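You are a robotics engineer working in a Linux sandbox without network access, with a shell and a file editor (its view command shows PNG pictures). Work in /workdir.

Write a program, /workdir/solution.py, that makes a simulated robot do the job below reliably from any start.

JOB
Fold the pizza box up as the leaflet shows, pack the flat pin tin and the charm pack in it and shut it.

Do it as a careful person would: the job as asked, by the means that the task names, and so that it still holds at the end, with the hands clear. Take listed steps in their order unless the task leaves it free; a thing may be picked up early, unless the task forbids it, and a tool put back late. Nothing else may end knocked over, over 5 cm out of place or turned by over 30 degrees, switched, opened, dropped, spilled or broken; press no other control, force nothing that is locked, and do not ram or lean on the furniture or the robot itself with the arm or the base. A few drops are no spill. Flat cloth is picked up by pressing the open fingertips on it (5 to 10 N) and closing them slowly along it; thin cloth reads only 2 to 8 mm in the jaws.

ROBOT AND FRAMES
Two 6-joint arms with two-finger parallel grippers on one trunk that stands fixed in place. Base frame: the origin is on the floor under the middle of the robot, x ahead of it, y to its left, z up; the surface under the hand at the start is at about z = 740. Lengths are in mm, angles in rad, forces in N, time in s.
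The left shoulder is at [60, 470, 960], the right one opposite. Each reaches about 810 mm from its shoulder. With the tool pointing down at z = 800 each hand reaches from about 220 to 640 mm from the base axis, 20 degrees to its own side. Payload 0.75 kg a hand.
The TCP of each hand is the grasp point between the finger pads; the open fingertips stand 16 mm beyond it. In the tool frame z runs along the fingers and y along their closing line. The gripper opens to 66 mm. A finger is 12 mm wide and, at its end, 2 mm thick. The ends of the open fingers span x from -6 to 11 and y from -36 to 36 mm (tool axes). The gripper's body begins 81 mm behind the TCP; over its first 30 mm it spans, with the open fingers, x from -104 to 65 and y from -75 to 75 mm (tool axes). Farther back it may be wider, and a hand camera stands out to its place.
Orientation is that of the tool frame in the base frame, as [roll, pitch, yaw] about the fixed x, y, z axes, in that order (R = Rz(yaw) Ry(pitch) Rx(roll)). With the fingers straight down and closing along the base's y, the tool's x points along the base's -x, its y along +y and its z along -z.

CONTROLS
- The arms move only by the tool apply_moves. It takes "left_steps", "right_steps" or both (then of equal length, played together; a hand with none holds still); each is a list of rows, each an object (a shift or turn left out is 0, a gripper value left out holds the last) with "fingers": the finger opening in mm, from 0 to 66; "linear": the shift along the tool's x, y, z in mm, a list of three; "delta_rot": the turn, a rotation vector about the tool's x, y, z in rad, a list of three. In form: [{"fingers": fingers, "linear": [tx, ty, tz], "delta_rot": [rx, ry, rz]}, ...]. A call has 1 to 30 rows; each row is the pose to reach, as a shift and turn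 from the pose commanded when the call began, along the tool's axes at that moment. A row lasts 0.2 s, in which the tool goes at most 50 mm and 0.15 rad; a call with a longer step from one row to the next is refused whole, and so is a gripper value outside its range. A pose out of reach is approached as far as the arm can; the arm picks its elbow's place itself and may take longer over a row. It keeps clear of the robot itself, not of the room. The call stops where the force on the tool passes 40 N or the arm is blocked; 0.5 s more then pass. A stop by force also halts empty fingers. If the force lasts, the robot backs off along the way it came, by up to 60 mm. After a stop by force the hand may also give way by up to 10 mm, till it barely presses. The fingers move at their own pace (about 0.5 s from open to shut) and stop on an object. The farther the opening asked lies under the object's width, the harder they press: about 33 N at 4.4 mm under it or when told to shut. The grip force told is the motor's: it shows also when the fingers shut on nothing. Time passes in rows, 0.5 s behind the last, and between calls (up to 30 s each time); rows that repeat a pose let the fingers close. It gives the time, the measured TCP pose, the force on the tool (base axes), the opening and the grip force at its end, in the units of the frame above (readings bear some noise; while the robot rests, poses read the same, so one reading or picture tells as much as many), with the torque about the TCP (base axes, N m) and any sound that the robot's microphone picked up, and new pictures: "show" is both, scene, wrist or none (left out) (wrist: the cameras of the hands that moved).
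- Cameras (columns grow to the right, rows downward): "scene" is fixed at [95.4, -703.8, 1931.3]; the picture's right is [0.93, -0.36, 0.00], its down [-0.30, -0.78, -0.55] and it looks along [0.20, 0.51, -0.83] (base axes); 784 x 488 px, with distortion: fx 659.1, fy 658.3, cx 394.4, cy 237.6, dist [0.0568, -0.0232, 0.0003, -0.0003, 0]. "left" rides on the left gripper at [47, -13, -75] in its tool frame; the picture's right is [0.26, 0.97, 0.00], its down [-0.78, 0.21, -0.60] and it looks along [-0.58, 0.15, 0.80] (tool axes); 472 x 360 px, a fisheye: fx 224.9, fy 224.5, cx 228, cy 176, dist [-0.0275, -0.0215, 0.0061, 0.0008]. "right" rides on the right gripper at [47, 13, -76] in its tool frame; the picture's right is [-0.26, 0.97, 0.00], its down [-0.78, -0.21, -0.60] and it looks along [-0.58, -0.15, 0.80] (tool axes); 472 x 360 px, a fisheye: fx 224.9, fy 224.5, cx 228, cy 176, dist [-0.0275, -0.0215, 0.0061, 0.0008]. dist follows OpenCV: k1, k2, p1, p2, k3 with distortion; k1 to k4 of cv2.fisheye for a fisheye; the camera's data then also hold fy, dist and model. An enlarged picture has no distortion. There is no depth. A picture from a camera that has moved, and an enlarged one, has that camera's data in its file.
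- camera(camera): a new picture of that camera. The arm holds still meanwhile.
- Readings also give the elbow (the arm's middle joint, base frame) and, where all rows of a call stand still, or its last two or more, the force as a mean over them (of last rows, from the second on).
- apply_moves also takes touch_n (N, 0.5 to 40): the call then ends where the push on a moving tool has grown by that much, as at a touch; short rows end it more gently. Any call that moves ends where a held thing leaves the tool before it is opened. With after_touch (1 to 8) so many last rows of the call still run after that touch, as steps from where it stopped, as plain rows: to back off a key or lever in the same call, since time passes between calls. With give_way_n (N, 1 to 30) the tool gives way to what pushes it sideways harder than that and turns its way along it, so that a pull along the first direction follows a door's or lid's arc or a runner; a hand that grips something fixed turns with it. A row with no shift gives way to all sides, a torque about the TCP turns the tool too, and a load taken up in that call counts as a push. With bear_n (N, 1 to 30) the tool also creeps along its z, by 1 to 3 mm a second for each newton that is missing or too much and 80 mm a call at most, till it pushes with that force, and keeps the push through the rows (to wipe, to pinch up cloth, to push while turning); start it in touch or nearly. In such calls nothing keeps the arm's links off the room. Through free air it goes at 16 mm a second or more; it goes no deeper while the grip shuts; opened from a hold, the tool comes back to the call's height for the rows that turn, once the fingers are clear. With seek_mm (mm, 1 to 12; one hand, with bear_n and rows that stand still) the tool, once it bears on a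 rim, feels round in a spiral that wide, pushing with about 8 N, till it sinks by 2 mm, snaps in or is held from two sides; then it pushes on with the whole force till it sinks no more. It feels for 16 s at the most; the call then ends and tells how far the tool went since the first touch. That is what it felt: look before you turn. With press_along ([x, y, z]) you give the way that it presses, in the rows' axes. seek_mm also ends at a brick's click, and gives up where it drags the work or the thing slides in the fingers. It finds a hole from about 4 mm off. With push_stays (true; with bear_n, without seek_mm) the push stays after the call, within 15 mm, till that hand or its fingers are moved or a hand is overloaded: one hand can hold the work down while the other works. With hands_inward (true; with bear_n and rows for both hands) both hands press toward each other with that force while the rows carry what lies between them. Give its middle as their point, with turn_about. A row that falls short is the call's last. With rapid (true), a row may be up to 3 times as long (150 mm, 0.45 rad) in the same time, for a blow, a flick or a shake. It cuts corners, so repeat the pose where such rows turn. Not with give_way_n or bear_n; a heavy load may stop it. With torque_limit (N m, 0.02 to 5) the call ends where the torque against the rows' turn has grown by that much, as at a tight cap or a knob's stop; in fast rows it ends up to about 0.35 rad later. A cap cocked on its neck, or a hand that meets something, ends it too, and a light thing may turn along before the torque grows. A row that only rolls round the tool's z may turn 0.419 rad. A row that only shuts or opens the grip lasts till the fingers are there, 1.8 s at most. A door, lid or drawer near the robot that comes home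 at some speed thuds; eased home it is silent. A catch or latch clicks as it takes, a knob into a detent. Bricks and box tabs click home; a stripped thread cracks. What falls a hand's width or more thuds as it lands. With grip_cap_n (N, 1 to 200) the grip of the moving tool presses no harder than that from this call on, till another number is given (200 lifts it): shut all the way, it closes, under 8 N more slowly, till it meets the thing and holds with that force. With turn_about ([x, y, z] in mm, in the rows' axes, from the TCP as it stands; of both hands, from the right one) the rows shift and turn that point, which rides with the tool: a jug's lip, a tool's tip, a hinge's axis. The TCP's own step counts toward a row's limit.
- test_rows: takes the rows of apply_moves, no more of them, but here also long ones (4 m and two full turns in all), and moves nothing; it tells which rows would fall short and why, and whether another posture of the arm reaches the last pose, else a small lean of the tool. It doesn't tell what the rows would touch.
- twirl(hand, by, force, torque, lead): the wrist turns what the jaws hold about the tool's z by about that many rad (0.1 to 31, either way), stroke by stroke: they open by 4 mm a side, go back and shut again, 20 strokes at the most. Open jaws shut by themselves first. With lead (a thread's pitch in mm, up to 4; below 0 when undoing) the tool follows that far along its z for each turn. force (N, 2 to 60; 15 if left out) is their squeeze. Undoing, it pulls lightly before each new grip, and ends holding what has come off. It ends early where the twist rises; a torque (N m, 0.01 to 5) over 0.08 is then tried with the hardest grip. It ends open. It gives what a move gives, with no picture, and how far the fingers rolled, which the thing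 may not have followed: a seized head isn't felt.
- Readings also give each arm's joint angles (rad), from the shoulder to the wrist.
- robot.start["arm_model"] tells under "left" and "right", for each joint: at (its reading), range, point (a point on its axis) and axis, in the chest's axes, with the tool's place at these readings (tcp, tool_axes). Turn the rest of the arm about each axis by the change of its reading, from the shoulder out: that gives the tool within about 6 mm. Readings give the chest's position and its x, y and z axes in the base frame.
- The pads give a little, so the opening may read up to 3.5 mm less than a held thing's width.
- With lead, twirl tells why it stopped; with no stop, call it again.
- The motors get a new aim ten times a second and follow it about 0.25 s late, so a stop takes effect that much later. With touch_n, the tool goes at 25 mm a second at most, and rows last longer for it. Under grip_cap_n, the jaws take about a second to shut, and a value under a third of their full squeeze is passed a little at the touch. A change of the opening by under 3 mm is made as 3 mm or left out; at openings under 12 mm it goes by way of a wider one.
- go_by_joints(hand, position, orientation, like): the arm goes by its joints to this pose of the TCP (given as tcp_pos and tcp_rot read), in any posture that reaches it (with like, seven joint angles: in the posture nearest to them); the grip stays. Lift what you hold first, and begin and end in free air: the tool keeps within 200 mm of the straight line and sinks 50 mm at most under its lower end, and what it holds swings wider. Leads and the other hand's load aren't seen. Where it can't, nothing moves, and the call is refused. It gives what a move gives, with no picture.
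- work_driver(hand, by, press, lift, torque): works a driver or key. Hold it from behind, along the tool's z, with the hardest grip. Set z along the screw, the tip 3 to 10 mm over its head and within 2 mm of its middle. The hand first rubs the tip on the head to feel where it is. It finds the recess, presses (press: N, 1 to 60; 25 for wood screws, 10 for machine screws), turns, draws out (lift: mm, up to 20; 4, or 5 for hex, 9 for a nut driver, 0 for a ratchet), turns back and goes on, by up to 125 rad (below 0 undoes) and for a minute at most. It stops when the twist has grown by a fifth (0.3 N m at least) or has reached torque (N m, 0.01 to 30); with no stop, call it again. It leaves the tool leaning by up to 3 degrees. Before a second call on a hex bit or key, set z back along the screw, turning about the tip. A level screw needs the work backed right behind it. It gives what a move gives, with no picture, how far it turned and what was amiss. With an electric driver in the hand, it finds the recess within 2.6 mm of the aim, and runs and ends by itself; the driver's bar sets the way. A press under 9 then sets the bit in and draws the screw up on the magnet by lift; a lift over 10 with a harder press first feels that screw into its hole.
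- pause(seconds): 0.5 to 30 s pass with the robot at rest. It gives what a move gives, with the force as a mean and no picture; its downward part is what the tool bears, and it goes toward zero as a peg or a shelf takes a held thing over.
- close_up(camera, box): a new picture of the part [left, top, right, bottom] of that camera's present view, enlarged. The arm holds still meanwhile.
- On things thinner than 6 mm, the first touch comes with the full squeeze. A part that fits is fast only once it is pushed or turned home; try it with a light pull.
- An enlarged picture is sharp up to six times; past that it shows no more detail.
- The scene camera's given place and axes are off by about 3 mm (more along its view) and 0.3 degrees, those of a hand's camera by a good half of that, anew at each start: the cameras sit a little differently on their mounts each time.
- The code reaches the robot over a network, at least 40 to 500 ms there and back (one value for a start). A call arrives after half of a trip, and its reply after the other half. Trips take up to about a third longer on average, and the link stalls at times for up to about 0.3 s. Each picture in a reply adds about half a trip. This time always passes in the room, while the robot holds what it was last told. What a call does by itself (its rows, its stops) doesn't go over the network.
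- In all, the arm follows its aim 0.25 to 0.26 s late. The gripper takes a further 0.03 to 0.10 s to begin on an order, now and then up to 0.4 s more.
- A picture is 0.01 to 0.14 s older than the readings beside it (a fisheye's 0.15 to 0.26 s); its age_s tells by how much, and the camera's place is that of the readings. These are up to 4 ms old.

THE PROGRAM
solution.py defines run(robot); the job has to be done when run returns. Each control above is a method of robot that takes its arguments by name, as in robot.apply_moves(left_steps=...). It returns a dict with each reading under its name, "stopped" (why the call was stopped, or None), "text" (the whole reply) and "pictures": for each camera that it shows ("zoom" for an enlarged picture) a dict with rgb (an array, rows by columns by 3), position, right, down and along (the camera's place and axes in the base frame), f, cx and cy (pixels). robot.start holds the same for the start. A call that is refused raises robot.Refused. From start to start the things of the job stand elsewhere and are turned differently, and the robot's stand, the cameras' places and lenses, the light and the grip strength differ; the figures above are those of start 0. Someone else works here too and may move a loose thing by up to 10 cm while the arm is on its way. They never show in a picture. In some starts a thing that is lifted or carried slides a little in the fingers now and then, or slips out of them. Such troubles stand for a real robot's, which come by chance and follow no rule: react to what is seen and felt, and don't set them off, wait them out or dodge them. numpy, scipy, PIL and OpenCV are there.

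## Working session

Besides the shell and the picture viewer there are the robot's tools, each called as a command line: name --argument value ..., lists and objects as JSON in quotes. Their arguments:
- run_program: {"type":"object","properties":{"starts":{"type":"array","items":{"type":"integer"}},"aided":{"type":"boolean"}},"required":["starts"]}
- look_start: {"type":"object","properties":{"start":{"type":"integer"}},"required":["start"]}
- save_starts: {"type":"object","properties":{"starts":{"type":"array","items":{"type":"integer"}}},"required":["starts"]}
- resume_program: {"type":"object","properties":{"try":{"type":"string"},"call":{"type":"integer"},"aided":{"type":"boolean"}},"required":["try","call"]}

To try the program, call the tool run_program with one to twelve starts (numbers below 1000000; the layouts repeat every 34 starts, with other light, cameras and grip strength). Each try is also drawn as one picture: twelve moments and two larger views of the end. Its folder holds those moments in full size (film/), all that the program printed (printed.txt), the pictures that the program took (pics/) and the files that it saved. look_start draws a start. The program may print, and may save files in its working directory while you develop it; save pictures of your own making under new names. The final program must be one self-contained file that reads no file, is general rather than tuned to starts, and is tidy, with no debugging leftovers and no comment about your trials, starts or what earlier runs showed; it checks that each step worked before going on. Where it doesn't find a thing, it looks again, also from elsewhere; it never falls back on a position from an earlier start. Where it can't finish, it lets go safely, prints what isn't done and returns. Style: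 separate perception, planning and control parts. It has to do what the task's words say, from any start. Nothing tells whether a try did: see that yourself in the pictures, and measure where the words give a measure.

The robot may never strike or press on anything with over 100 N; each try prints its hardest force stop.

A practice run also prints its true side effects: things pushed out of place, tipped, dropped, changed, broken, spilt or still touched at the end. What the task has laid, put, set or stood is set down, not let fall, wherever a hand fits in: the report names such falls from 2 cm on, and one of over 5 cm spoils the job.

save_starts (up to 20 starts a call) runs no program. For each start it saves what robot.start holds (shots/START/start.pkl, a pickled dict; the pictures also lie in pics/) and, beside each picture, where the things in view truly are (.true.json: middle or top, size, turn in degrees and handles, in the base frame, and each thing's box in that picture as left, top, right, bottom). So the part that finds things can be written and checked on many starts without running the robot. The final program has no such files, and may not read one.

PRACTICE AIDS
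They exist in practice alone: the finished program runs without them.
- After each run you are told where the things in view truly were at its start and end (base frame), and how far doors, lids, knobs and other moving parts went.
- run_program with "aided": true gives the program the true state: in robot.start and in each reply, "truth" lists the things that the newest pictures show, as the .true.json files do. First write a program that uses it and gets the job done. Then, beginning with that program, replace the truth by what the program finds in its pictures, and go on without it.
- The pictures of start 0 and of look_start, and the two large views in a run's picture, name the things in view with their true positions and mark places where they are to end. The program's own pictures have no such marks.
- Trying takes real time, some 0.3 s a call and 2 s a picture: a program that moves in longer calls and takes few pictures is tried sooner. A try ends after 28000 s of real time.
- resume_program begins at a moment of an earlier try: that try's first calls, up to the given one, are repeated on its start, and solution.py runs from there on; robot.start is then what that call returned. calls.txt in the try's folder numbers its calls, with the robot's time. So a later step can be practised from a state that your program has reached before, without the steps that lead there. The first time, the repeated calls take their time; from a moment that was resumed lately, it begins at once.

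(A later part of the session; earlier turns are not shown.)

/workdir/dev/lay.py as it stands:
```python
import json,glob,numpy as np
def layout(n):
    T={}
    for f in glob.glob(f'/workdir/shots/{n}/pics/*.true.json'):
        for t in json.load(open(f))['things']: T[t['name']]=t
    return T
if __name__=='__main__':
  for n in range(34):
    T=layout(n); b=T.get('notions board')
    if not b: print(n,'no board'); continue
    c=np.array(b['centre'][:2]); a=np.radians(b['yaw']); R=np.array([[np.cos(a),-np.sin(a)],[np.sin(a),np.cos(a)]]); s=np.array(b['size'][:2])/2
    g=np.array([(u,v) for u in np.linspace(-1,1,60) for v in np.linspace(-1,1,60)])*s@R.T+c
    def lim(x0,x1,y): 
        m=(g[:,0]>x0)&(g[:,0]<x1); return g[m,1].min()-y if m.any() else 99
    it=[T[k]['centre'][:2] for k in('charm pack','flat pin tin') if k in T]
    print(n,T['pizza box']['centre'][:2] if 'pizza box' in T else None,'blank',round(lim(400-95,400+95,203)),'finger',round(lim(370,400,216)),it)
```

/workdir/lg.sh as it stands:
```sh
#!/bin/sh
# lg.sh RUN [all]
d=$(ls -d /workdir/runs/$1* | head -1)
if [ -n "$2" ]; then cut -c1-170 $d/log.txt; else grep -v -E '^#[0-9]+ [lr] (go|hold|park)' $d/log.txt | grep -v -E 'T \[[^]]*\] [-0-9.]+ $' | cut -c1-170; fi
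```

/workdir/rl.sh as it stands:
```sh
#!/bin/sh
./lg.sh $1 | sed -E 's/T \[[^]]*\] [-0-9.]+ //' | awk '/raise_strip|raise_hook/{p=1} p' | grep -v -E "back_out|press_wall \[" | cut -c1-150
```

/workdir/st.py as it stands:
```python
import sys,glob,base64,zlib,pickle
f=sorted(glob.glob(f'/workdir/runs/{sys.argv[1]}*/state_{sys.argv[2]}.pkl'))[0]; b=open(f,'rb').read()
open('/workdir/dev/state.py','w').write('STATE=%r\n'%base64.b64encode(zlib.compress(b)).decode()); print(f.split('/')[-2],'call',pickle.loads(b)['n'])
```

```bash
cd /workdir && ./rl.sh 127 | grep -v "^  #" | tail -n +7 | head -14
```

```text
PRINT Trying again to fold the front wall and latch it: test
#224 l raise_hook [-10.  83.  69.] err [-2.5 -2.5 -1.5] F [-9. 13.  5.] o 35.5
      [88.2, 57.4, 24.6, 89.4, 89.5, 88.0, 91.1]
  !#228 stopped in row 19 (left hand): the held thing left the tool; the comma | stopped in row 19 (left hand): the held thing left the tool; the comm
#229 l follow [-10.  78.  44.] err [-1.7  1.6 -3.1] F [-6. 10.  7.] o 25.2
      [87.6, 91.9, 42.5, 89.5, 89.5, 89.7, 91.1]
#233 l follow [-10.  76.  19.] err [-1.3 -3.4  3.5] F [ 2. -8.  8.] o 40.9
      [88.5, 97.5, 53.0, 89.5, 89.6, 90.0, 91.1]
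#239 l latch [-10.  98.  17.] err [-0.8  1.6 -3.3] F [  8. -20.  -6.] o 8.4
  !#240  | heard: click, click
#241 l latch [-10. 131.  77.] err [-0.1 -0.1  2.4] F [-1.  4. -8.] o 65.9
== state fold_front at call 252 clock 528.8
```

```bash
cd /workdir && ls && cat mk.sh && ./mk.sh calibrate finish && python3 dev/dry.py 2>&1 | tail -15; wc -l src/*.py
```

```text
__pycache__
cam.py
dev
lg.sh
m0.png
mk.sh
model0.py
mont.py
mx.sh
old
pics
rl.sh
runs
rx.sh
shots
sm.sh
solution.py
src
st.py
start0
#!/bin/sh
# mk.sh FIRST LAST [RUN STATE]
cd /workdir; S=""; if [ -n "$3" ]; then python3 st.py $3 $4; S=dev/state.py; fi
cat src/a_geom.py src/b_see.py src/c_ctl.py src/d_plan.py dev/dbg.py $S dev/aid.py > solution.py; echo "FIRST,LAST='$1','$2'" >> solution.py; python3 -m py_compile solution.py
{'rows': 2554.0, ('sweep', 'right'): 0.73, ('stand_back', 'left'): 0.72, ('sweep', 'left'): 0.73}
{('take_wall', 'right'): 0.21, ('tip_base', 'right'): 0.16, ('turn_ear', 'right'): 0.12, ('lower_lid', 'left'): 0.2}
  183 src/a_geom.py
  474 src/b_see.py
  227 src/c_ctl.py
  806 src/d_plan.py
 1690 total
```

```bash
cd /workdir && cat src/d_plan.py
```

```text
# ======================================================================== planning

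class Unfinished(Exception):
    """A step of the job could not be done."""


class Stance:
    """A way to hold a hand. The jaws close along `outward`, and the hand leans (degrees) `toward` its camera's side.

    edge: the place on the finger's end that does the work, along the tool's x.
    """

    def __init__(self, outward, toward, lean, edge=10.):
        self.outward, self.toward, self.lean, self.edge = outward, toward, rad(lean), edge

    def step(self, at, tilt=0., opening=66., finger=1, **more):
        """Puts the end of the outer pad (1), the inner one (-1) or their middle (0) at a place; tilts the top outward."""
        c, s = np.cos(rad(tilt)), np.sin(rad(tilt))
        R = frame(-(self.outward * s + Z * c) * np.cos(self.lean) - self.toward * np.sin(self.lean), self.outward * c - Z * s)
        flip = np.sign(R[:, 0] @ self.toward)
        point = vec(self.edge, finger * flip * opening / 2, FINGER_END)
        return Step(np.asarray(at, float), R * (flip, flip, 1), point=point, **{'fingers': opening, **more})


class Crease:
    """A crease that lies on the table, at one place along it, and the width of the card beyond it (or inward of it)."""
    WIDTHS = {'side': 49.5, 'wing': 40.7, 'front wall': 103.6, 'lid': 223.2}

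    def __init__(self, name, along, inward=False):
        self.name, self.out, self.width = name, BOX.out[name], self.WIDTHS[name.rstrip('+-')]
        self.origin = BOX.pivot[name] + np.abs(np.cross(self.out, Z)) * along
        if inward:
            self.out, self.width = -self.out, self.width + 2 * self.origin @ self.out

    def radial(self, fold):
        return self.out * np.cos(rad(fold)) + Z * np.sin(rad(fold))

    def normal(self, fold):
        return self.radial(fold + 90)

    def at(self, fold, inset=0., height=0.):
        """A point of the folded card, inset from its edge and above its outer face."""
        return self.origin + (self.width - inset) * self.radial(fold) + (height - BOX.THICK / 2) * self.normal(fold)


def sided(name, s):
    return name + ('+' if s > 0 else '-')


def rest_after(fold):
    """The angle to which a crease springs back from a fold."""
    return max(.6 * (fold - 12), min(fold, 10))


def first_in_reach(arm, plans):
    """The first of these plans, each some lists of steps, that the arm reaches; at need, with a straight wrist."""
    awkward = []
    for plan in plans:
        if arm.reaches(sum(plan, [])):
            return plan
        awkward.append(plan)
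    for plan in awkward:
        if arm.reaches(sum(plan, []), wrist_bend=0):
            return plan
    raise Stopped('no posture reaches the place')


class Moves:
    """The single manoeuvres. Most come to a place above their work, look there, work, withdraw and look again."""
    NO_PUSH = np.zeros(3)
    BEFORE, BEHIND = Stance(Y, -X, 3, 7), Stance(-Y, -X, 3, 7)
    LOOKOUTS = [(430, 290), (330, 220), (490, 200), (520, 400), (330, 430), (400, 120), (300, 60)]

    def __init__(self, robot):
        self.world = World()
        self.rig = Rig(robot, self.world)
        self.left, self.right = self.rig.arms
        self.move, self.things = self.rig.move, {}

    def picture(self, arm):
        view = self.rig.picture(arm.name)
        self.world.hide_fingers(arm.name, view, arm.opening)
        return view

    def look(self, arm, **doubts):
        """Follows the box with a hand's camera, and gives the fit."""
        self.world.loosen_box(1, .4)
        self.world.loosen_folds(.7)
        return self.world.follow_box(arm.name, arm.q, self.picture(arm), **doubts)

    def stand_back(self, arm, x=0., back=25., height=135.):
        """Takes a hand to where its camera has a wide view of the work."""
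        y = np.clip(arm.aim()[0][1] + back * arm.toward[1], -330, 270)
        self.rig.go(arm, Stance(X, arm.toward, 12).step((x, y, height), finger=0))

    def review(self, arm, expected, spread=4.):
        """Looks at what a manoeuvre has done, and again from elsewhere if the first of the expected folds is not confirmed."""
        world, holder, made, looks = self.world, self.other(arm), list(expected)[:1], []
        world.loosen_box(*((2, 2, holder.aim()[0]) if holder.push.any() else (3, 1.2)))
        world.loosen_folds(1.3)
        before = world.state()
        for place in (None, (-45, 30, 150), (35, 30, 175)):
            if place:
                world.restore(before)
                self.stand_back(arm, *place)
            fit = self.look(arm, expected=expected, spread=spread, doubted=made)
            if fit.confirms(*made) and (fit.as_expected or place):
                return
            looks.append((fit.share() + fit.share(*made), fit.share(), world.state()))
        _, share, state = max(looks, key=lambda look: look[0])
        world.restore(state)
        if share < Fit.GOOD - .05:
            raise Stopped('the box does not look as it should')

    def searches(self):
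        """Seeks the box all over the table with one camera after the other, and tells each time whether it was seen."""
        for aside in (False, True):
            if aside:
                self.look_out(self.right, 420, -420)
            for arm in (None, self.right, self.left):
                view = self.picture(arm) if arm else self.rig.picture('scene')
                pose = self.world.camera(arm.name, arm.q) if arm else (view.position, view.axes)
                place = find_box(view, pose, self.world.folds(), self.world.box()[0])
                if place is not None:
                    self.world.set_box(place, (15, 3) if arm else (7, 1.5))
                yield place is not None

    def look_out(self, arm, x, y):
        """Takes a hand high over a place of the base frame."""
        self.rig.go(arm, Stance(X, arm.toward, 0).step(self.world.into_box(vec(x, y, TABLE + 200), np.eye(3))[0], finger=0))

    def spot(self):
        """Notes and gives the things that the left hand's camera sees."""
        seen = find_things(self.picture(self.left), self.world.camera('left', self.left.q))
        self.things.update(seen)
        return seen

    def find(self, *things, from_here=True):
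        """Looks for things from where the left hand is, and then from one lookout after the other."""
        for place in [None] * from_here + self.LOOKOUTS:
            if place:
                self.look_out(self.left, *place)
            seen = self.spot()
            things = [thing for thing in things if thing not in seen]
            if not things:
                return
        raise Unfinished(f'find the {things[0].name}')

    def fold(self, name):
        return self.world.folds()[name]

    def other(self, arm):
        return self.right if arm is self.left else self.left

    def approach(self, arm, step):
        other = self.other(arm)
        if not other.push.any() and norm(other.aim()[0] - step.at) < 220:
            self.park(other)
        self.rig.go(arm, step)
        if 0 < self.look(arm).share() < Fit.CHANCE and not other.push.any():
            raise Stopped('the box is not where it was')

    def feel(self, arm, height):
        self.world.feel(arm.name, arm.q, arm.point, TABLE + height)

    def lid_is_up(self):
        return self.fold('back wall') + self.fold('lid') > 29

    def park(self, arm):
        y = 270 if arm is self.left else -395 if self.lid_is_up() or arm.aim()[0][1] < -350 else -270
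        step = Stance(X, arm.toward, 15).step((-20, y, 150), finger=0)
        if norm(arm.aim()[0] - step.at) > 30:
            self.rig.go(arm, step)
        if arm.lost:
            self.rig.sync(arm)

    def back_out(self, arm):
        """Opens a hand a little and, if it is in under the lid, draws it out."""
        self.move(arm, Step(push=self.NO_PUSH, fingers=min(66, arm.opening + 8), wait=2))
        at, R = arm.aim()
        if arm is self.right and R[1, 2] > .3 and abs(R[0, 0]) > .8:
            self.move(arm, Step(at + vec(0, -25, 6), pace=8), Step(vec(at[0], min(at[1] - 25, -385), at[2] + 15), pace=20))

    def hold(self, arm, x, y, lean=35., force=26., opening=66.):
        """Holds the card down with both fingertips."""
        def plan(more):
            step = Stance(X, arm.toward, lean + more).step((x, y, BOX.THICK), 0, opening, 0, pace=4)
            return [step.moved(75 * Z)], [step.moved(10 * Z, 20), step, Step(push=-force * Z)]
        if arm.push.any() and norm(arm.aim()[0][:2] - (x, y)) < 10:
            return
        above, down = first_in_reach(arm, map(plan, (0, 5, 10, 15)))
        self.approach(arm, *above)
        self.move(arm, *down)
        self.feel(arm, BOX.THICK)

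    def release(self, arm, expected):
        """Lifts the hand that has held the card, and looks with it."""
        self.move(arm, Step(push=self.NO_PUSH), Step(arm.aim()[0] + 25 * Z, pace=5), Step(arm.aim()[0] + 90 * Z, pace=25))
        self.review(arm, expected, 1.5)

    def drag(self, x, y):
        """Slides the flat blank under the fingertips, so that its middle comes to this place of the base frame."""
        arm = self.right
        [[step]] = first_in_reach(arm, ([[Stance(X, -Y, 0, 5).step((0, at, BOX.THICK), finger=0, pace=4)]] for at in (-62, -200)))
        self.park(self.left)
        self.approach(arm, step.moved(75 * Z))
        at, R = self.world.into_box(vec(x, y, TABLE) + step.at, step.R)
        self.move(arm, step.moved(10 * Z, 20), step, Step(push=-15 * Z))
        self.feel(arm, BOX.THICK)
        self.move(arm, Step(push=-15 * Z + 6 * unit(at - step.at)), Step(at, R, pace=10, wait=1), Step(push=self.NO_PUSH),
                  Step(at + 15 * Z, pace=8), Step(at + 110 * Z))
        self.world.set_box(vec(x, y, rotvec(self.world.box()[1])[2]), (7, 1.5))
        self.review(arm, {})

    def on_wall(self, arm, wall, lean):
        """The step that puts the jaws round a standing side wall."""
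        return Stance(wall.out, arm.toward, lean, 5).step(wall.at(self.fold(wall.name), 24, 1.5), 5, 36, 0, pace=8)

    def take_wall(self, arm, wall, lean):
        self.approach(arm, self.on_wall(arm, wall, lean).moved(80 * Z))
        step = self.on_wall(arm, wall, lean)
        self.move(arm, step.moved(35 * Z, 15), step, Step(fingers=0, wait=4), grip_cap_n=200)
        if not 1.2 < arm.opening < 6:
            raise Stopped('the jaws missed the card')
        return step

    def tow(self, x, y):
        """Leads the box by a standing side wall, till it lies straight with its middle at this place of the base frame."""
        def arrival(step):
            return Step(*self.world.into_box(vec(x, y, TABLE + 1) + step.at, step.R), pace=10, wait=1)
        ways = [(arm, Crease(side, 30 * arm.toward[1]), lean) for arm in self.rig.arms[::1 if self.lid_is_up() else -1]
                for side in ('side-', 'side+') if self.fold(side) > 60 for lean in (20, 35, 5, 50)]
        ways = [way for way in ways if way[0].reaches([self.on_wall(*way), arrival(self.on_wall(*way))])]
        if not ways:
            raise Stopped('no posture reaches the box')
        arm = ways[0][0]
        self.park(self.other(arm))
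        end = arrival(self.take_wall(*ways[0]))
        self.move(arm, end, Step(fingers=36, wait=3), Step(end.at + 35 * Z, pace=15), Step(end.at + 90 * Z))
        self.world.set_box(vec(x, y, 0), (5, 2))
        self.stand_back(arm)
        self.review(arm, {})

    def lift_edge(self, arm, crease, toward, top, grip):
        """Presses a pad against the edge of card that lies flat, and lifts it by friction. The other hand holds."""
        holder, rest = self.other(arm), rest_after(top) - crease.width / 20
        held = holder.push

        def plan(lean):
            def step(fold, inset, force=0., **more):
                push = force * (250 / crease.width * crease.normal(fold) - grip * crease.radial(fold))
                return Stance(crease.out, toward, lean).step(crease.at(fold, inset, .3), max(7 - .8 * fold, -6), 50,
                                                             **{'push': push, 'pace': 8, **more})
            down = [step(0, -4).moved(70 * Z), step(0, -4).moved(10 * Z, 15), step(0, -4, pace=4), Step(push=-3 * Z)]
            bite = [step(0, 0, push=-3 * Z - 6 * crease.out), step(0, 1, push=-3 * Z - grip * crease.out, wait=2)]
            up = [step(a, 1, 1) for a in top * np.linspace(0, 1, 24) ** 2]
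            back = [step(a, 1, .6, pace=15) for a in np.linspace(top, rest, 8)] + [step(rest, -10), step(rest, -25).moved(60 * Z, 15)]
            return down, bite, up, back
        self.approach(arm, first_in_reach(arm, map(plan, range(8, 50, 8)))[0][0])
        down, bite, up, back = first_in_reach(arm, map(plan, range(8, 50, 8)))
        self.move(arm, *down[1:], grip_cap_n=200)
        self.feel(arm, .3)
        self.rig.play({arm: bite, holder: [Step(push=held + .45 * grip * crease.out)]})
        self.move(arm, *up)
        kept = arm.miss() @ crease.radial(top) > -4
        self.rig.play({arm: back, holder: [Step(push=held)]})
        return kept

    def tip_base(self, wall, lean, crease, top=48.):
        """Takes a standing wall by its faces and tips the base up about the crease of a panel that is held down."""
        arm, upright = self.right, self.take_wall(self.right, wall, lean)

        def step(fold):
            R = turn(np.cross(Z, BOX.out[crease]) * rad(fold))
            return Step(BOX.pivot[crease] + R @ (upright.at - BOX.pivot[crease]), R @ upright.R, pace=14)
        self.move(arm, *map(step, np.r_[np.linspace(0, top, 13), top, np.linspace(top, 3, 12)]))
        self.move(arm, Step(fingers=36, wait=3), step(3).moved(70 * Z, 15))

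    def sweep(self, arm, crease, target, most=28., beyond=0.):
        """Pushes a panel that stands off the table over to an angle, with a pad on its outer face."""
        def plan(tilt0, lean):
            start, stance = self.fold(crease.name), Stance(crease.out, arm.toward if crease.out[0] else -X, lean)
            below = min(12, crease.at(start)[2] - 1.5 - max(0, 3 - tilt0))

            def step(fold, off=0., force=1., **more):
                tilt = np.interp(fold, (45, 90), (tilt0, 0))
                if fold < 90 - tilt:
                    at = crease.at(fold) - np.interp(fold, (start + 20, start + 50), (below, 12)) * crease.radial(90 - tilt)
                else:
                    at = crease.at(fold, np.interp(fold, (100, 135), (12, 7)))
                push = crease.normal(max(fold, 72)) * force * np.interp(fold, (20, 60, 90, 135, 165), (8, 6, 7, 11, 16))
                return stance.step(at + off, tilt, push=push, **more)
            come = [step(start, 12 * crease.out + 70 * Z, 0), step(start, 9 * crease.out + 6 * Z, 0, pace=15),
                    step(start, 5 * crease.out, 0, pace=5)]
            over = [step(a, pace=7) for a in np.linspace(start, target, int(abs(target - start) / 7) + 2)] + [Step(wait=1)]
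            back = [step(a, force=0, pace=10) for a in np.linspace(target, 78, int((target - 78) / 10) + 2)]
< truncated lines 299-511 >
...      if max(norm(left.miss()), norm(right.miss())) > 9:
            raise Stopped('the back wall did not stand up')
        self.move(right, *[self.pitch_lid(gape, 7, 2, span) for gape, span in np.linspace((46, 53), (38, 66), 4)])
        self.move(right, *[self.pitch_lid(gape, 7, 3) for gape in (34, 30, 25)])
        self.rig.play({left: [Step(push=self.NO_PUSH), stop.moved(vec(0, 50, 7), 15), stop.moved(vec(0, 60, 125), 20)],
                       right: [self.pitch_lid(20, 1, 3)]})
        if abs(self.felt_gape() - 20) > 8:
            raise Stopped('the lid did not come down')
        self.review(left, {'back wall': 90, 'lid': 90 - self.felt_gape()}, 2.)

    def tuck_flap(self):
        """Bends the flap in, brings it down behind the front wall and presses the lid home."""
        left, right, bent = self.left, self.right, 108
        gape, flap = 180 - self.fold('back wall') - self.fold('lid'), self.fold('flap')
        self.move(left, self.on_flap(gape, flap, 35, 40, pace=15), self.on_flap(gape, flap, 35, 10, pace=10), self.on_flap(gape, flap, 35))
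        for fold, tilt, force in np.linspace((flap, 35, 2), (bent, 50, 6), 6)[1:]:
            self.rig.play({left: [self.on_flap(gape, fold, tilt, inward=force)], right: [self.pitch_lid(20, force, 2)]})
        for a, fold, tilt in np.linspace((gape, bent, 48), (9.5, bent - 4, 42), 5)[1:]:
            self.rig.play({left: [self.on_flap(a, fold, tilt, inward=6, down=1)], right: [self.pitch_lid(a, 6, 4)]})
        at = left.aim()[0]
        self.rig.play({left: [Step(at + vec(0, 8, 1), push=self.NO_PUSH, pace=2), Step(at + vec(0, 15, 6), pace=5)],
                       right: [self.pitch_lid(8, 2, 5)]})
        press = self.BEFORE.step((0, 70, 53), 8, 0, push=-3 * Z, pace=3, wait=2)
        self.move(left, self.BEFORE.step((0, 110, 125), 40, 0, pace=15), press.moved(55 * Z, 15), press.moved(30 * Z, 8), press)
        self.rig.insist(left, 12)
        at = right.aim()[0]
        self.move(right, Step(push=self.NO_PUSH), Step(at + vec(0, -8, 20), pace=5), Step(at + vec(0, -80, 120), pace=15))
        self.move(left, Step(push=self.NO_PUSH), press.moved(10 * Z, 3), press.moved(vec(0, 40, 90)))
        self.stand_back(left, back=0, height=150)
        self.review(left, {'back wall': 50, 'lid': 54} if self.spot() else {'back wall': 89, 'lid': 91, 'flap': 87})

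    def pack(self, thing, x):
        """Takes a thing by its long sides and sets it down in the box."""
        arm, width = self.left, thing.width

        def plan(top, toward, lean):
            take = Stance(np.cross(toward, Z), toward, lean, 5).step((*top[:2], 11), finger=0, pace=5)
            leave = Stance(X, Y, lean, 5).step((x, 0, BOX.THICK + 3), opening=0, finger=0, pace=4)
            return ([take.moved(75 * Z), take.moved(22 * Z, 15), take, take.moved(-7 * Z, 3)],
                    [leave.moved(63 * Z, 25), leave.moved(10 * Z, 12), leave])

        def best():
            top, axes = self.world.into_box(*self.things[thing])
            home = self.world.into_box(arm.chain.shoulder, axes)[0] - top
            ways = sorted((axes @ rot_z(k * np.pi / 2) @ X for k in thing.quarters), key=lambda way: -way @ home)
            return first_in_reach(arm, (plan(top, way, lean) for lean in (25, 20, 30, 15, 10, 35, 0, 42) for way in ways[:3]))
        for tries in range(4):
            if not tries or norm(arm.aim()[0] - best()[0][0].at) > 15:
                self.rig.go(arm, best()[0][0])
                self.find(thing)
        come, carry = best()
        # It feels for what the thing lies on: the board, or the table.
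        self.move(arm, *come, Step(wait=1))
        at = vec(*come[-1].at[:2], 12 if arm.pose()[0][2] > 6.5 else 5)
        if arm.pose()[0][2] > 16:
            raise Stopped(f'a finger came down on the {thing.name}')
        self.move(arm, Step(at, push=self.NO_PUSH, pace=5, wait=1), Step(fingers=0, wait=5), grip_cap_n=15)
        if abs(arm.opening - width) > 6:
            raise Stopped(f'the jaws missed the {thing.name}')
        self.move(arm, Step(at + 20 * Z, pace=10), Step(at + 55 * Z, pace=20), *carry, carrying=True)
        at = carry[-1].at
        self.move(arm, Step(fingers=min(66, width + 8), wait=3), Step(at + 20 * Z, pace=8), Step(at + 70 * Z),
                  Step(vec(0, 45, 125), fingers=66))
        self.review(arm, {})
        self.find(thing)


class Job(Moves):
    """The steps of the job in the leaflet's order. Each is checked, and tried again where it has not worked."""
    FOLDING_PLACE, CRAMPED_PLACE, PACKING_PLACE = vec(405, -105), vec(400, -116), vec(405, -45)

    def __init__(self, robot):
        super().__init__(robot)
        self.place, self.creases = self.FOLDING_PLACE, ()

    def attempt(self, what, done, action, tries=4):
        """Repeats an action till something is done, and tells whether it is."""
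        for _ in range(tries):
            if done():
                break
            try:
                self.bring_box()
                action()
            except Stopped as stop:
                print(f'Trying again to {what}: {stop}')
                self.recover()
        return done()

    def achieve(self, what, done, action):
        if not self.attempt(what, done, action):
            raise Unfinished(what)

    def let_go(self):
        for arm in (self.rig.last, self.other(self.rig.last)):
            for _ in range(3):
                try:
                    self.back_out(arm)
                    self.park(arm)
                    break
                except Stopped as stop:
                    print(f'Trying again to get the {arm.name} hand clear: {stop}')

    def recover(self):
        """Gets the hands clear and takes stock of the box."""
        worker = self.rig.last
        self.let_go()
        self.world.loosen_box(5, 2)
        self.world.loosen_folds(3)
        if not (self.take_stock(worker) or any(seen and self.take_stock(worker) for seen in self.searches())):
            raise Unfinished('find the box')

    def take_stock(self, arm):
        first = self.look(arm, doubted=self.creases)
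        second = self.look(self.other(arm), doubted=[name for name in self.creases if not first.confirms(name)])
        return first.confirms() or second.confirms()

    def calibrate(self):
        """Finds the blank, and learns from its pictures how each hand truly stands."""
        self.world.set_box(vec(*self.place, 0), (100, 30))
        for arm in self.rig.arms:
            self.world.see_fingers(arm.name, View(self.rig.robot.start['pictures'][arm.name]), arm.opening)
            self.rig.sync(arm)
        if not any(self.searches()):
            raise Unfinished('find the blank')
        for arm in self.rig.arms:
            self.park(self.other(arm))
            s, away, seen = arm.toward[1], unit((self.world.box()[0] - arm.chain.shoulder) * (1, 1, 0)), 0
            for x, y, z, lean, roll in ((-60, 90, 130, 15, 0), (-40, 140, 70, 30, .8), (-20, 70, 60, 25, -.8),
                                        (0, 120, 160, 10, .4), (-70, 40, 90, 20, -.4), (20, 60, 100, 20, 1.2)):
                step = Stance(np.cross(Z, away), -away, lean, 5).step((x, s * y, z), finger=0)
                self.move(arm, Step(step.at, step.R @ rot_z(s * roll), point=step.point))
                arm.learn()
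                seen += self.world.follow_box(arm.name, arm.q, self.picture(arm)).confirms()
                if seen == 3:
                    break
            else:
                raise Unfinished('find the blank')

    def survey(self):
        self.find(*THINGS, from_here=False)

    def bring_box(self):
        """Slides the box to the working place, where both hands reach all of it."""
        for _ in range(3):
            o, B = self.world.box()
            if max(norm((o[:2] - self.place) / (14, 9)), abs(B[1, 0]) / rad(5)) > (2.5 if self.lid_is_up() else 1):
                (self.tow if max(self.fold('side-'), self.fold('side+')) > 60 else self.drag)(*self.place)

    def room_at(self, x, y):
        """How far the things to pack are from this place of the base frame."""
        return min(norm(top[:2] - (x, y)) for top, _ in self.things.values())

    def fold_sides(self):
        """A side wall is too narrow to be lifted by its edge: it is held down, and the rest is lifted about its crease."""
        def crease_far():
            self.hold(self.right, 116, -10, 25, opening=24)
            self.lift_edge(self.left, Crease('side+', 20, inward=True), Y, 48, 14)
            self.release(self.right, {'side+': 10})

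        def crease_near():
            self.hold(self.left, -116, 10, 25, opening=24)
            self.tip_base(Crease('side+', -30), 22, 'side-')
            self.release(self.left, {'side-': 11})

        def turn_up(name, crease):
            self.achieve('crease the side walls', lambda: self.fold(name) > 5, crease)
            self.bring_box()
            self.steady_front()
            self.sweep(self.right, Crease(name, -30), 152, 30, 5)
            if self.fold(name) < 15:
                self.world.set_folds({name: 0}, 1)
        room = min(self.room_at(*self.FOLDING_PLACE + (x, 203)) for x in (-80, -40, 0, 40, 80))
        self.place, self.creases = self.FOLDING_PLACE if room > 80 else self.CRAMPED_PLACE, ('side+', 'side-')
        for name, crease in (('side+', crease_far), ('side-', crease_near)):
            self.attempt('fold the side walls up', lambda: self.fold(name) > 85, lambda: turn_up(name, crease), 3)
            self.achieve('fold the side walls up', lambda: self.fold(name) > 70, lambda: turn_up(name, crease))

    def fold_ears(self):
        def turn_in(s, end):
            if end < 0:
                self.steady_front()
            else:
                self.steady_back()
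            self.turn_ear(self.left if end > 0 else self.right, s, end)
        for end, name in ((-1, 'back ear'), (1, 'front ear')):
            for s in (1, -1):
                self.creases = sided('side', s), sided(name, s)
                self.achieve('turn the ears in', lambda: self.fold(sided(name, s)) > 77, lambda: turn_in(s, end))

    def steady_back(self):
        if not self.right.push.any():
            self.park(self.left)
        self.hold(self.right, 0, -66, 30, 26, 20)

    def steady_front(self):
        self.hold(self.left, 0, 105, 35, 26, 20)

    def fold_front(self):
        def set_side(name):
            self.steady_back()
            self.sweep(self.left, Crease(name, 60), 91, 0)

        def lifted():
            return 2 * self.fold('front wall') + self.fold('wall top') + self.fold('inner wall') > 12

        def lift():
            self.release(self.right, {})
            self.hold(self.left, 35, 134, 40, opening=40)
            self.tip_base(Crease('side-', -55), 32, 'front wall')
            self.release(self.left, {'front wall': 9, 'side-': 83})

        def roll():
            self.achieve('crease the front wall', lifted, lift)
            for name in ('side-', 'side+'):
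                self.attempt('stand the side walls upright', lambda: self.fold(name) > 83, lambda: set_side(name), 2)
            self.steady_back()
            self.rig.clicks = 0
            self.roll_over(max((-10, -65, 45), key=lambda x: min(self.room_at(*self.place + (x, 225)), 90)))
            self.latch()

        def latched():
            return self.fold('front wall') > 80 and self.fold('wall top') > 66
        self.creases, places, pressed = ('front wall',), (0, -45, 45) * 2, []

        def press():
            self.press_wall(places[len(pressed)])
            pressed.append(True)
        self.attempt('fold the front wall and latch it', lambda: latched() and pressed and self.rig.clicks >= 2,
                     lambda: press() if latched() else roll(), 6)
        if not latched():
            raise Unfinished('fold the front wall and latch it')
        self.world.fasten(dict.fromkeys(('front wall', 'wall top', 'inner wall', 'side-', 'side+', 'front ear-', 'front ear+'), 89.7))

    def fold_lid_rim(self):
        def lift():
            self.hold(self.left, 0, 15, 20, 26, 50)
            kept = self.lift_edge(self.right, Crease('lid', 0), -X, 70, 11)
            self.stand_back(self.right, height=150)
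            self.review(self.right, {'lid': 21 * kept})

        def turn_up(name, *grasp):
            self.creases = 'lid', name
            self.achieve('lift the lid', lambda: self.fold('lid') + self.fold('back wall') > 13, lift)
            self.hold(self.left, 0, 15, 20, 26, 50)
            self.twist(name, *grasp)

        def set_wing(name):
            self.creases = 'lid', name
            self.hold(self.left, 0, 15, 20, 26, 50)
            self.sweep(self.right, Crease(name, -250), 172)
        self.place = self.PACKING_PLACE
        for s in (-1, 1):
            name, grasp = sided('wing', s), (vec(s * 112, -284, 1.5), unit(vec(-s * .176, 1, 0)), -s * Z, False)
            self.achieve('fold the wings up', lambda: self.fold(name) > 40, lambda: turn_up(name, *grasp))
        self.achieve('fold the flap up', lambda: self.fold('flap') > 40,
                     lambda: turn_up('flap', vec(0, -342, 1.5), unit(vec(.14, 1, 0)), Z, True))
        for name in ('wing+', 'wing-'):
            self.attempt('fold the wings up', lambda: self.fold(name) > 88, lambda: set_wing(name), 3)
            self.achieve('fold the wings up', lambda: self.fold(name) > 80, lambda: set_wing(name))

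    def fold_back(self):
        def stand_up():
            self.hold(self.left, 0, 42, 33, 22, 44)
            self.raise_lid()
        self.creases = ('back wall',)
        self.achieve('raise the back wall', lambda: self.fold('back wall') > 15, stand_up)

    def packed(self, thing):
        return np.abs(self.world.into_box(*self.things[thing])[0][:2]).max() < 52

    def pack_things(self):
        for thing, x in zip(THINGS, (-38, 33)):
            self.achieve(f'pack the {thing.name}', lambda: self.packed(thing), lambda: self.pack(thing, x))

    def shut(self):
        def close():
            self.lower_lid()
            self.tuck_flap()
        self.achieve('shut the lid', lambda: self.fold('back wall') > 83 and self.fold('back wall') + self.fold('lid') > 174, close)


def run(robot):
    job = Job(robot)
    steps = [('find the blank', job.calibrate), ('find the things', job.survey), ('fold the side walls up', job.fold_sides),
             ('turn the ears in', job.fold_ears), ('fold the front wall and latch it', job.fold_front),
             ('fold the wings and the flap up', job.fold_lid_rim), ('raise the back wall', job.fold_back),
             ('pack the things', job.pack_things), ('shut the lid', job.shut)]
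    try:
        while steps:
            steps[0][1]()
            steps.pop(0)
        print('The box is folded, packed and shut.')
    except (Unfinished, Stopped) as failure:
        print(f'Gave up at: {failure}. Not done: {", ".join(what for what, _ in steps)}.')
    finally:
        job.let_go()
```

```bash
cd /workdir && sed -n 295,515p src/d_plan.py
```

```text
            come = [step(start, 12 * crease.out + 70 * Z, 0), step(start, 9 * crease.out + 6 * Z, 0, pace=15),
                    step(start, 5 * crease.out, 0, pace=5)]
            over = [step(a, pace=7) for a in np.linspace(start, target, int(abs(target - start) / 7) + 2)] + [Step(wait=1)]
            back = [step(a, force=0, pace=10) for a in np.linspace(target, 78, int((target - 78) / 10) + 2)]
            return come, over, back + [back[-1].moved(8 * crease.out + 65 * Z, 20)]

        def best():
            return first_in_reach(arm, (plan(*p) for p in ((13, 15), (13, 20), (10, 25), (5, 30), (0, 30), (0, 38), (0, 45), (0, 52))))
        self.approach(arm, best()[0][0])
        come, over, back = best()
        self.move(arm, *come, *over)
        self.rig.insist(arm, most, beyond)
        self.move(arm, *back)
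        self.stand_back(arm)
        splayed = {ear: -12 for ear, side in BOX.parent.items() if side == crease.name and self.fold(ear) < 10}
        self.review(arm, {crease.name: max(rest_after(target + beyond), min(target - 5, 86)), **splayed})

    def turn_ear(self, arm, s, end, target=167.):
        """Turns an ear of a raised side in, well past its place, with a finger that stands upright behind it."""
        side, ear = sided('side', s), sided('front ear' if end > 0 else 'back ear', s)

        def plan(lean, tilt0):
            start, stance = self.fold(ear), Stance(s * X, end * Y, lean, 0)

            def step(fold, wall=82., **more):
                at = BOX.place(ear, vec(s * 104, end * 131.5, 0), {side: wall, ear: fold})[0]
                at = np.maximum(at - s * X * np.interp(fold, (85, 100), (0, 2.4)), (-np.inf, -np.inf, 13))
                return stance.step(at, np.interp(fold, (50, 100, 150), (tilt0, 0, -12)), np.interp(fold, (95, 125), (66, 0)), **more)
            over = [step(start - 28, pace=15)] + [step(a, pace=8) for a in np.linspace(start - 15, target, 20)] + [Step(wait=1)]
            back = [step(a, 77, pace=12) for a in np.linspace(target, rest_after(target) - 15, 8)]
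            return [over[0].moved(70 * Z + s * 22 * X)], over, back + [back[-1].moved(80 * Z + end * 30 * Y, 20)]

        def best():
            return first_in_reach(arm, (plan(*p) for p in ((30, 16), (24, 16), (18, 16), (30, 10), (35, 6), (40, 3), (45, 0), (52, 0))))
        self.approach(arm, best()[0][0])
        _, over, back = best()
        self.move(arm, *over, grip_cap_n=25)
        if norm(arm.miss()) > 12:
            raise Stopped('the finger did not get round with the ear')
        self.move(arm, *back)
        self.stand_back(arm, back=0)
        self.review(arm, {ear: 87, side: 74})

    def on_strip(self, wall, top, inner, lever, clear=16., force=0., most_tilt=33., entry=-10., pace=7.):
        """The step that puts the inner fingertip under the end of the front strip or, once that is steep, on its outer face.

        lever: its distance from the last crease; clear: the room between the front wall and the outer finger.
        """
        slope, folds = wall + top + inner, dict(zip(BOX.STRIP, (wall, top, inner)))
        x = np.interp(slope, (30, 75), (entry, -10))
        at, R = BOX.place('inner wall', vec(x, 152.5 + lever if slope > 77 else 200, -1.2), folds)
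        at += vec(0, 1.2, 0) if slope > 77 else vec(0, -1.3, -11)
        at[2] = max(at[2], 4)
        outer = BOX.place('front wall', vec(0, 130 if slope > 120 else 149, 0), folds)[0]
        span = max(outer[1] + np.interp(slope, (85, 105), (2, clear)) - at[1], 0)
        tilt = np.clip(deg(np.arctan2(at[2] - 34, span)), 0, most_tilt) if slope > 120 else 35
        way = R @ Z + Y * np.interp(slope, (110, 140), (0, .5))
        way[1] = min(way[1], 0)
        return Stance(Y, -X, max(28 - .57 * tilt, 3), 8).step(at, tilt, min(span / np.cos(rad(tilt)), 66), -1, push=force * way, pace=pace)

    def raise_strip(self, entry):
        """Gets a finger under the end of the straight front strip and stands it up."""
        def first():
            return self.on_strip(*map(self.fold, BOX.STRIP), 36, entry=entry)
        self.approach(self.left, first().moved(20 * Y + 60 * Z))
        wall, top, inner = map(self.fold, BOX.STRIP)
        self.move(self.left, first().moved(14 * Y, 15), first().moved(5 * Y, 10),
                  *[self.on_strip(a, top + 6, inner + 6, 36, entry=entry, pace=8) for a in np.linspace(wall, 90, 18)], grip_cap_n=200)

    def raise_hook(self, *key):
        """Stands the front wall up when the strip is bent already, with one fingertip under the bend and one over it."""
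        step = self.on_strip(*key)
        self.approach(self.left, step.moved(vec(0, 90, 50)))
        self.move(self.left, step.moved(vec(0, 85, -4), 15), step.moved(vec(0, 50, -10), 10), step.moved(vec(0, 20, -10), 7),
                  Step(step.at + vec(0, 9, -4), push=-6 * Y, pace=6), Step(step.at, push=-9 * Y, pace=5), grip_cap_n=200)

    def roll_over(self, entry):
        """Stands the front wall up and rolls the rest of the strip over the ears.

        The wall has to stay just short of upright till its top lies on the ears, or the inner wall comes down on them.
        After that the outer finger keeps clear, as a strip that is pinched half way down jams.
        """
        def follow(*keys):
            self.move(self.left, *[self.on_strip(*key) for a, b in zip(keys, keys[1:]) for key in np.linspace(a, b, 6)[1:]], Step(wait=6))
            if norm(self.left.miss()) > 15:
                raise Stopped('the strip did not roll over')
        wall, top, inner = map(self.fold, BOX.STRIP)
        if wall + top + inner < 80:
            keys = [(90, top + 6, inner + 6, 36, 16, 4, 33), (90, top / 2 + 40, inner + 10, 20, 14, 9, 33),
                    (87, 70, inner + 10, 20, 6, 11, 33), (87, 95, inner + 10, 19, 3, 15, 33)]
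            self.raise_strip(entry)
        else:
            # The pictures tell little more than the sum of these two folds.
            inner = max(top + inner - 60, 0)
            keys = [(88, 50, 8, 20, 0, 4, 55), (90, 70, inner + 5, 18, -3, 9, 33), (90, 95, inner + 10, 18, -2, 15, 33)]
            self.raise_hook(*keys[0])
        follow(*keys)
        if self.left.miss()[2] > 4:
            raise Stopped('the top of the front wall did not come down on the ears')
        follow(keys[-1], (90, 95, inner / 2 + 35, 26, 16, 13, 33), (90, 92, 62, 36, 16, 9, 33))

    def latch(self):
        """Squeezes the rolled wall low down till its tabs are over their slots, and rocks the grip to work them in."""
        arm = self.left

        def step(tilt, thickness=10., **more):
            at = vec(-10, 98, 51) - 34 * vec(0, np.sin(rad(tilt)), np.cos(rad(tilt)))
            return Stance(Y, -X, 28 - .7 * tilt, 8).step(at, tilt, thickness - 34 * np.sin(rad(tilt)), pace=6, **more)
        self.park(self.right)
        for _ in range(3):
            self.move(arm, step(-15, 27), Step(fingers=0, wait=4), step(0, fingers=0, push=-4 * Z, wait=1), grip_cap_n=200)
            if arm.opening < 10.5:
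                break
        self.move(arm, step(-20, fingers=0, push=-14 * Z, wait=2), Step(fingers=30, push=self.NO_PUSH, wait=2),
                  step(0, 66).moved(33 * Y, 8), step(0, 66).moved(33 * Y + 60 * Z, 15))
        self.park(arm)
        self.review(arm, {'front wall': 90, 'wall top': 78, 'inner wall': 101, 'side+': 89, 'side-': 89}, 1.5)

    def press_wall(self, x):
        """Presses the latched front wall home with the back of a finger, laid across it."""
        arm, step = self.left, self.BEFORE.step((x, 78, 52.5), 55, 0, pace=3)
        self.approach(arm, step.moved(60 * Z))
        self.move(arm, step.moved(8 * Z, 10), step, Step(push=-25 * Z, wait=2))
        self.move(arm, Step(push=self.NO_PUSH), step.moved(15 * Z, 8), step.moved(70 * Z))
        self.review(arm, {'front wall': 90, 'wall top': 90, 'inner wall': 90}, 1.)

    def twist(self, name, point, heading, closing, lower_lid):
        """Takes a panel on the rim of the lifted lid by its faces and turns it up about its crease."""
        arm, target = self.right, 118.

        def step(fold, level=1., out=0., **more):
            folds = {'back wall': self.fold('back wall') * level, 'lid': self.fold('lid') * level, name: fold}
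            at, R = BOX.place(name, point - out * heading, folds)
            return Step(at, R @ frame(heading, closing), point=vec(5, 0, FINGER_END), **more)

        def level(fold):
            return np.interp(fold, (20, 100), (1, 0)) if lower_lid else 1
        self.rig.go(arm, step(self.fold(name), out=80, fingers=40))
        start, rest = self.fold(name), rest_after(target) - 4
        self.move(arm, step(start, out=45, pace=15), step(start, pace=8), Step(fingers=0, wait=4), grip_cap_n=200)
        if not 1.2 < arm.opening < 5:
            raise Stopped('the jaws missed the card')
        self.move(arm, *[step(a, level(a), pace=16) for a in np.linspace(start, target, 18)], Step(wait=1))
        self.move(arm, *[step(a, level(target), pace=18) for a in np.linspace(target, rest, 8)], Step(fingers=24, wait=2),
                  step(rest, level(target), 45, pace=10), step(rest, level(target), 90))
        self.stand_back(arm)
        self.review(arm, {name: rest, 'lid': 6 if lower_lid else self.fold('lid') - 2})

    def under_lid(self, wall, lid, reach, off=1.5, ahead=0., up=0., pace=8.):
        """The step that puts the shut fingers under the lid, that far from its crease."""
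        at, R = BOX.place('lid', vec(0, -146 - reach, -off), {'back wall': wall, 'lid': lid})
        at[2] = max(at[2], 2.6)
        tilt = min(np.interp(at[2], (2, 20, 45, 60), (49, 57, 66, 70)), np.interp(wall + lid, (110, 180), (70, 25)))
        return self.BEHIND.step(at, tilt, 0, push=ahead * Y + up * R @ Z, pace=pace)

    def lift_lid(self, wall, lid, share):
        """Lifts the lid by its end till the hand fits under it, and slides down to its root. The back wall takes a share of the turn."""
        start, steep = wall + lid, max(wall + lid, 67)

        def folds(slope):
            return vec(wall, lid) + vec(share, 1 - share) * (slope - start)
        return ([self.under_lid(*folds(a), np.interp(a, (15, 45, 65), (176, 165, 140)), ahead=np.interp(a, (10, 35), (3, 1)), pace=10)
                 for a in np.r_[2:21:1.5, 24:67:4] if a > start]
                + [self.under_lid(*folds(steep), reach, up=100 / reach, pace=10) for reach in (110, 80, 60, 45, 32)]), folds(steep)

    def raise_lid(self):
        """Gets under the lid's end, lifts it and stands the back wall up by the lid's root."""
        arm, step = self.right, self.under_lid
        self.approach(arm, step(0, 0, 250, -100))
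        self.move(arm, step(0, 0, 235, -14, pace=15), step(0, 0, 228, -5, pace=4), step(0, 0, 222, pace=4),
                  step(0, 0, 182, pace=5), step(0, 0, 176, ahead=4, pace=3))
        self.move(arm, *self.lift_lid(0, 0, 0)[0],
                  *[step(a, np.interp(a, (0, 20, 45, 72), (67, 58, 48, 41)), 32, up=4, pace=5) for a in np.linspace(0, 70, 13)])
        self.move(arm, step(50, 35, 32), step(25, 30, 40, 15), step(25, 30, 70, 40, pace=15), step(25, 30, 150, 110, pace=20))
        self.release(self.left, {'back wall': 24, 'lid': 18})

    @staticmethod
    def on_lid(wall, lid, reach, off=0.):
        return BOX.place('lid', vec(0, -146 - reach, -off), {'back wall': wall, 'lid': lid})[0]

    def straddle(self, upper, lower, ahead, down=0., pace=4.):
        """The step that puts one fingertip on the back wall and the other one on the lid."""
        span = upper - lower
        return self.BEHIND.step(lower, deg(np.arctan2(span[2], span[1])), min(norm(span), 66), push=ahead * Y - down * Z, pace=pace)

    def pitch_lid(self, gape, ahead, down, span=66.):
        """The step in which the open fingers, with the lower one where it is on the back wall, keep the lid that far from shut."""
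        lower, reaches = vec(0, -98, np.clip(self.right.pose()[0][2], 26, 46)), (25, 45, 70)
        reach = np.interp(span, [norm(self.on_lid(90, 90 - gape, r) - lower) for r in reaches], reaches)
        return self.straddle(self.on_lid(90, 90 - gape, reach), lower, ahead, down)

    def felt_gape(self):
        """How far the lid is from shut, by the upper finger that lies on it."""
        lower, R = self.right.pose()
        span = lower - 2 * self.right.point[1] * R[:, 1] - self.on_lid(90, 70, 0)
        return deg(np.arctan2(span[2], span[1]))

    def on_flap(self, gape, flap, tilt, off=0., inward=0., down=0., pace=4.):
        """The step that puts a pad on the outside of the flap."""
        at, R = BOX.place('flap', vec(0, -357.7, -off), {'back wall': 90, 'lid': 90 - gape, 'flap': flap})
        return self.BEFORE.step(at, tilt, 50, push=inward * R @ Z - down * Z, pace=pace)

    def lower_lid(self):
        """Against a finger before the front wall, stands the back wall up and brings the wings down into the box."""
        left, right, stop = self.left, self.right, self.BEFORE.step((0, 100, 38), 58, 0, pace=4)
        self.approach(left, stop.moved(vec(0, 50, 70)))
        self.move(left, stop.moved(12 * Y, 15), stop)
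        wall, lid = self.fold('back wall'), self.fold('lid')
        below, (lift, lifted), rise = self.under_lid(wall, lid, 165, 20, pace=15), self.lift_lid(wall, lid, .5), []
        self.rig.go(right, below.moved(-70 * Y))
        self.move(right, below, *lift)
        for a, b in np.linspace(lifted, (90, 42), 12):
            upper, tilt = self.on_lid(a, b, 32, 1.5), rad(np.interp(a, (75, 90), (66, 63)))
            lower = upper - np.interp(a, (40, 65), (.01, 50)) * vec(0, np.cos(tilt), np.sin(tilt))
            rise.append(self.straddle(upper, lower, np.interp(a, (30, 90), (2, 6)), pace=5))
        self.rig.play({right: rise, left: [Step(wait=4), Step(push=-2 * Y, wait=3), Step(push=-5 * Y)]})
        if max(norm(left.miss()), norm(right.miss())) > 9:
            raise Stopped('the back wall did not stand up')
        self.move(right, *[self.pitch_lid(gape, 7, 2, span) for gape, span in np.linspace((46, 53), (38, 66), 4)])
        self.move(right, *[self.pitch_lid(gape, 7, 3) for gape in (34, 30, 25)])
        self.rig.play({left: [Step(push=self.NO_PUSH), stop.moved(vec(0, 50, 7), 15), stop.moved(vec(0, 60, 125), 20)],
```

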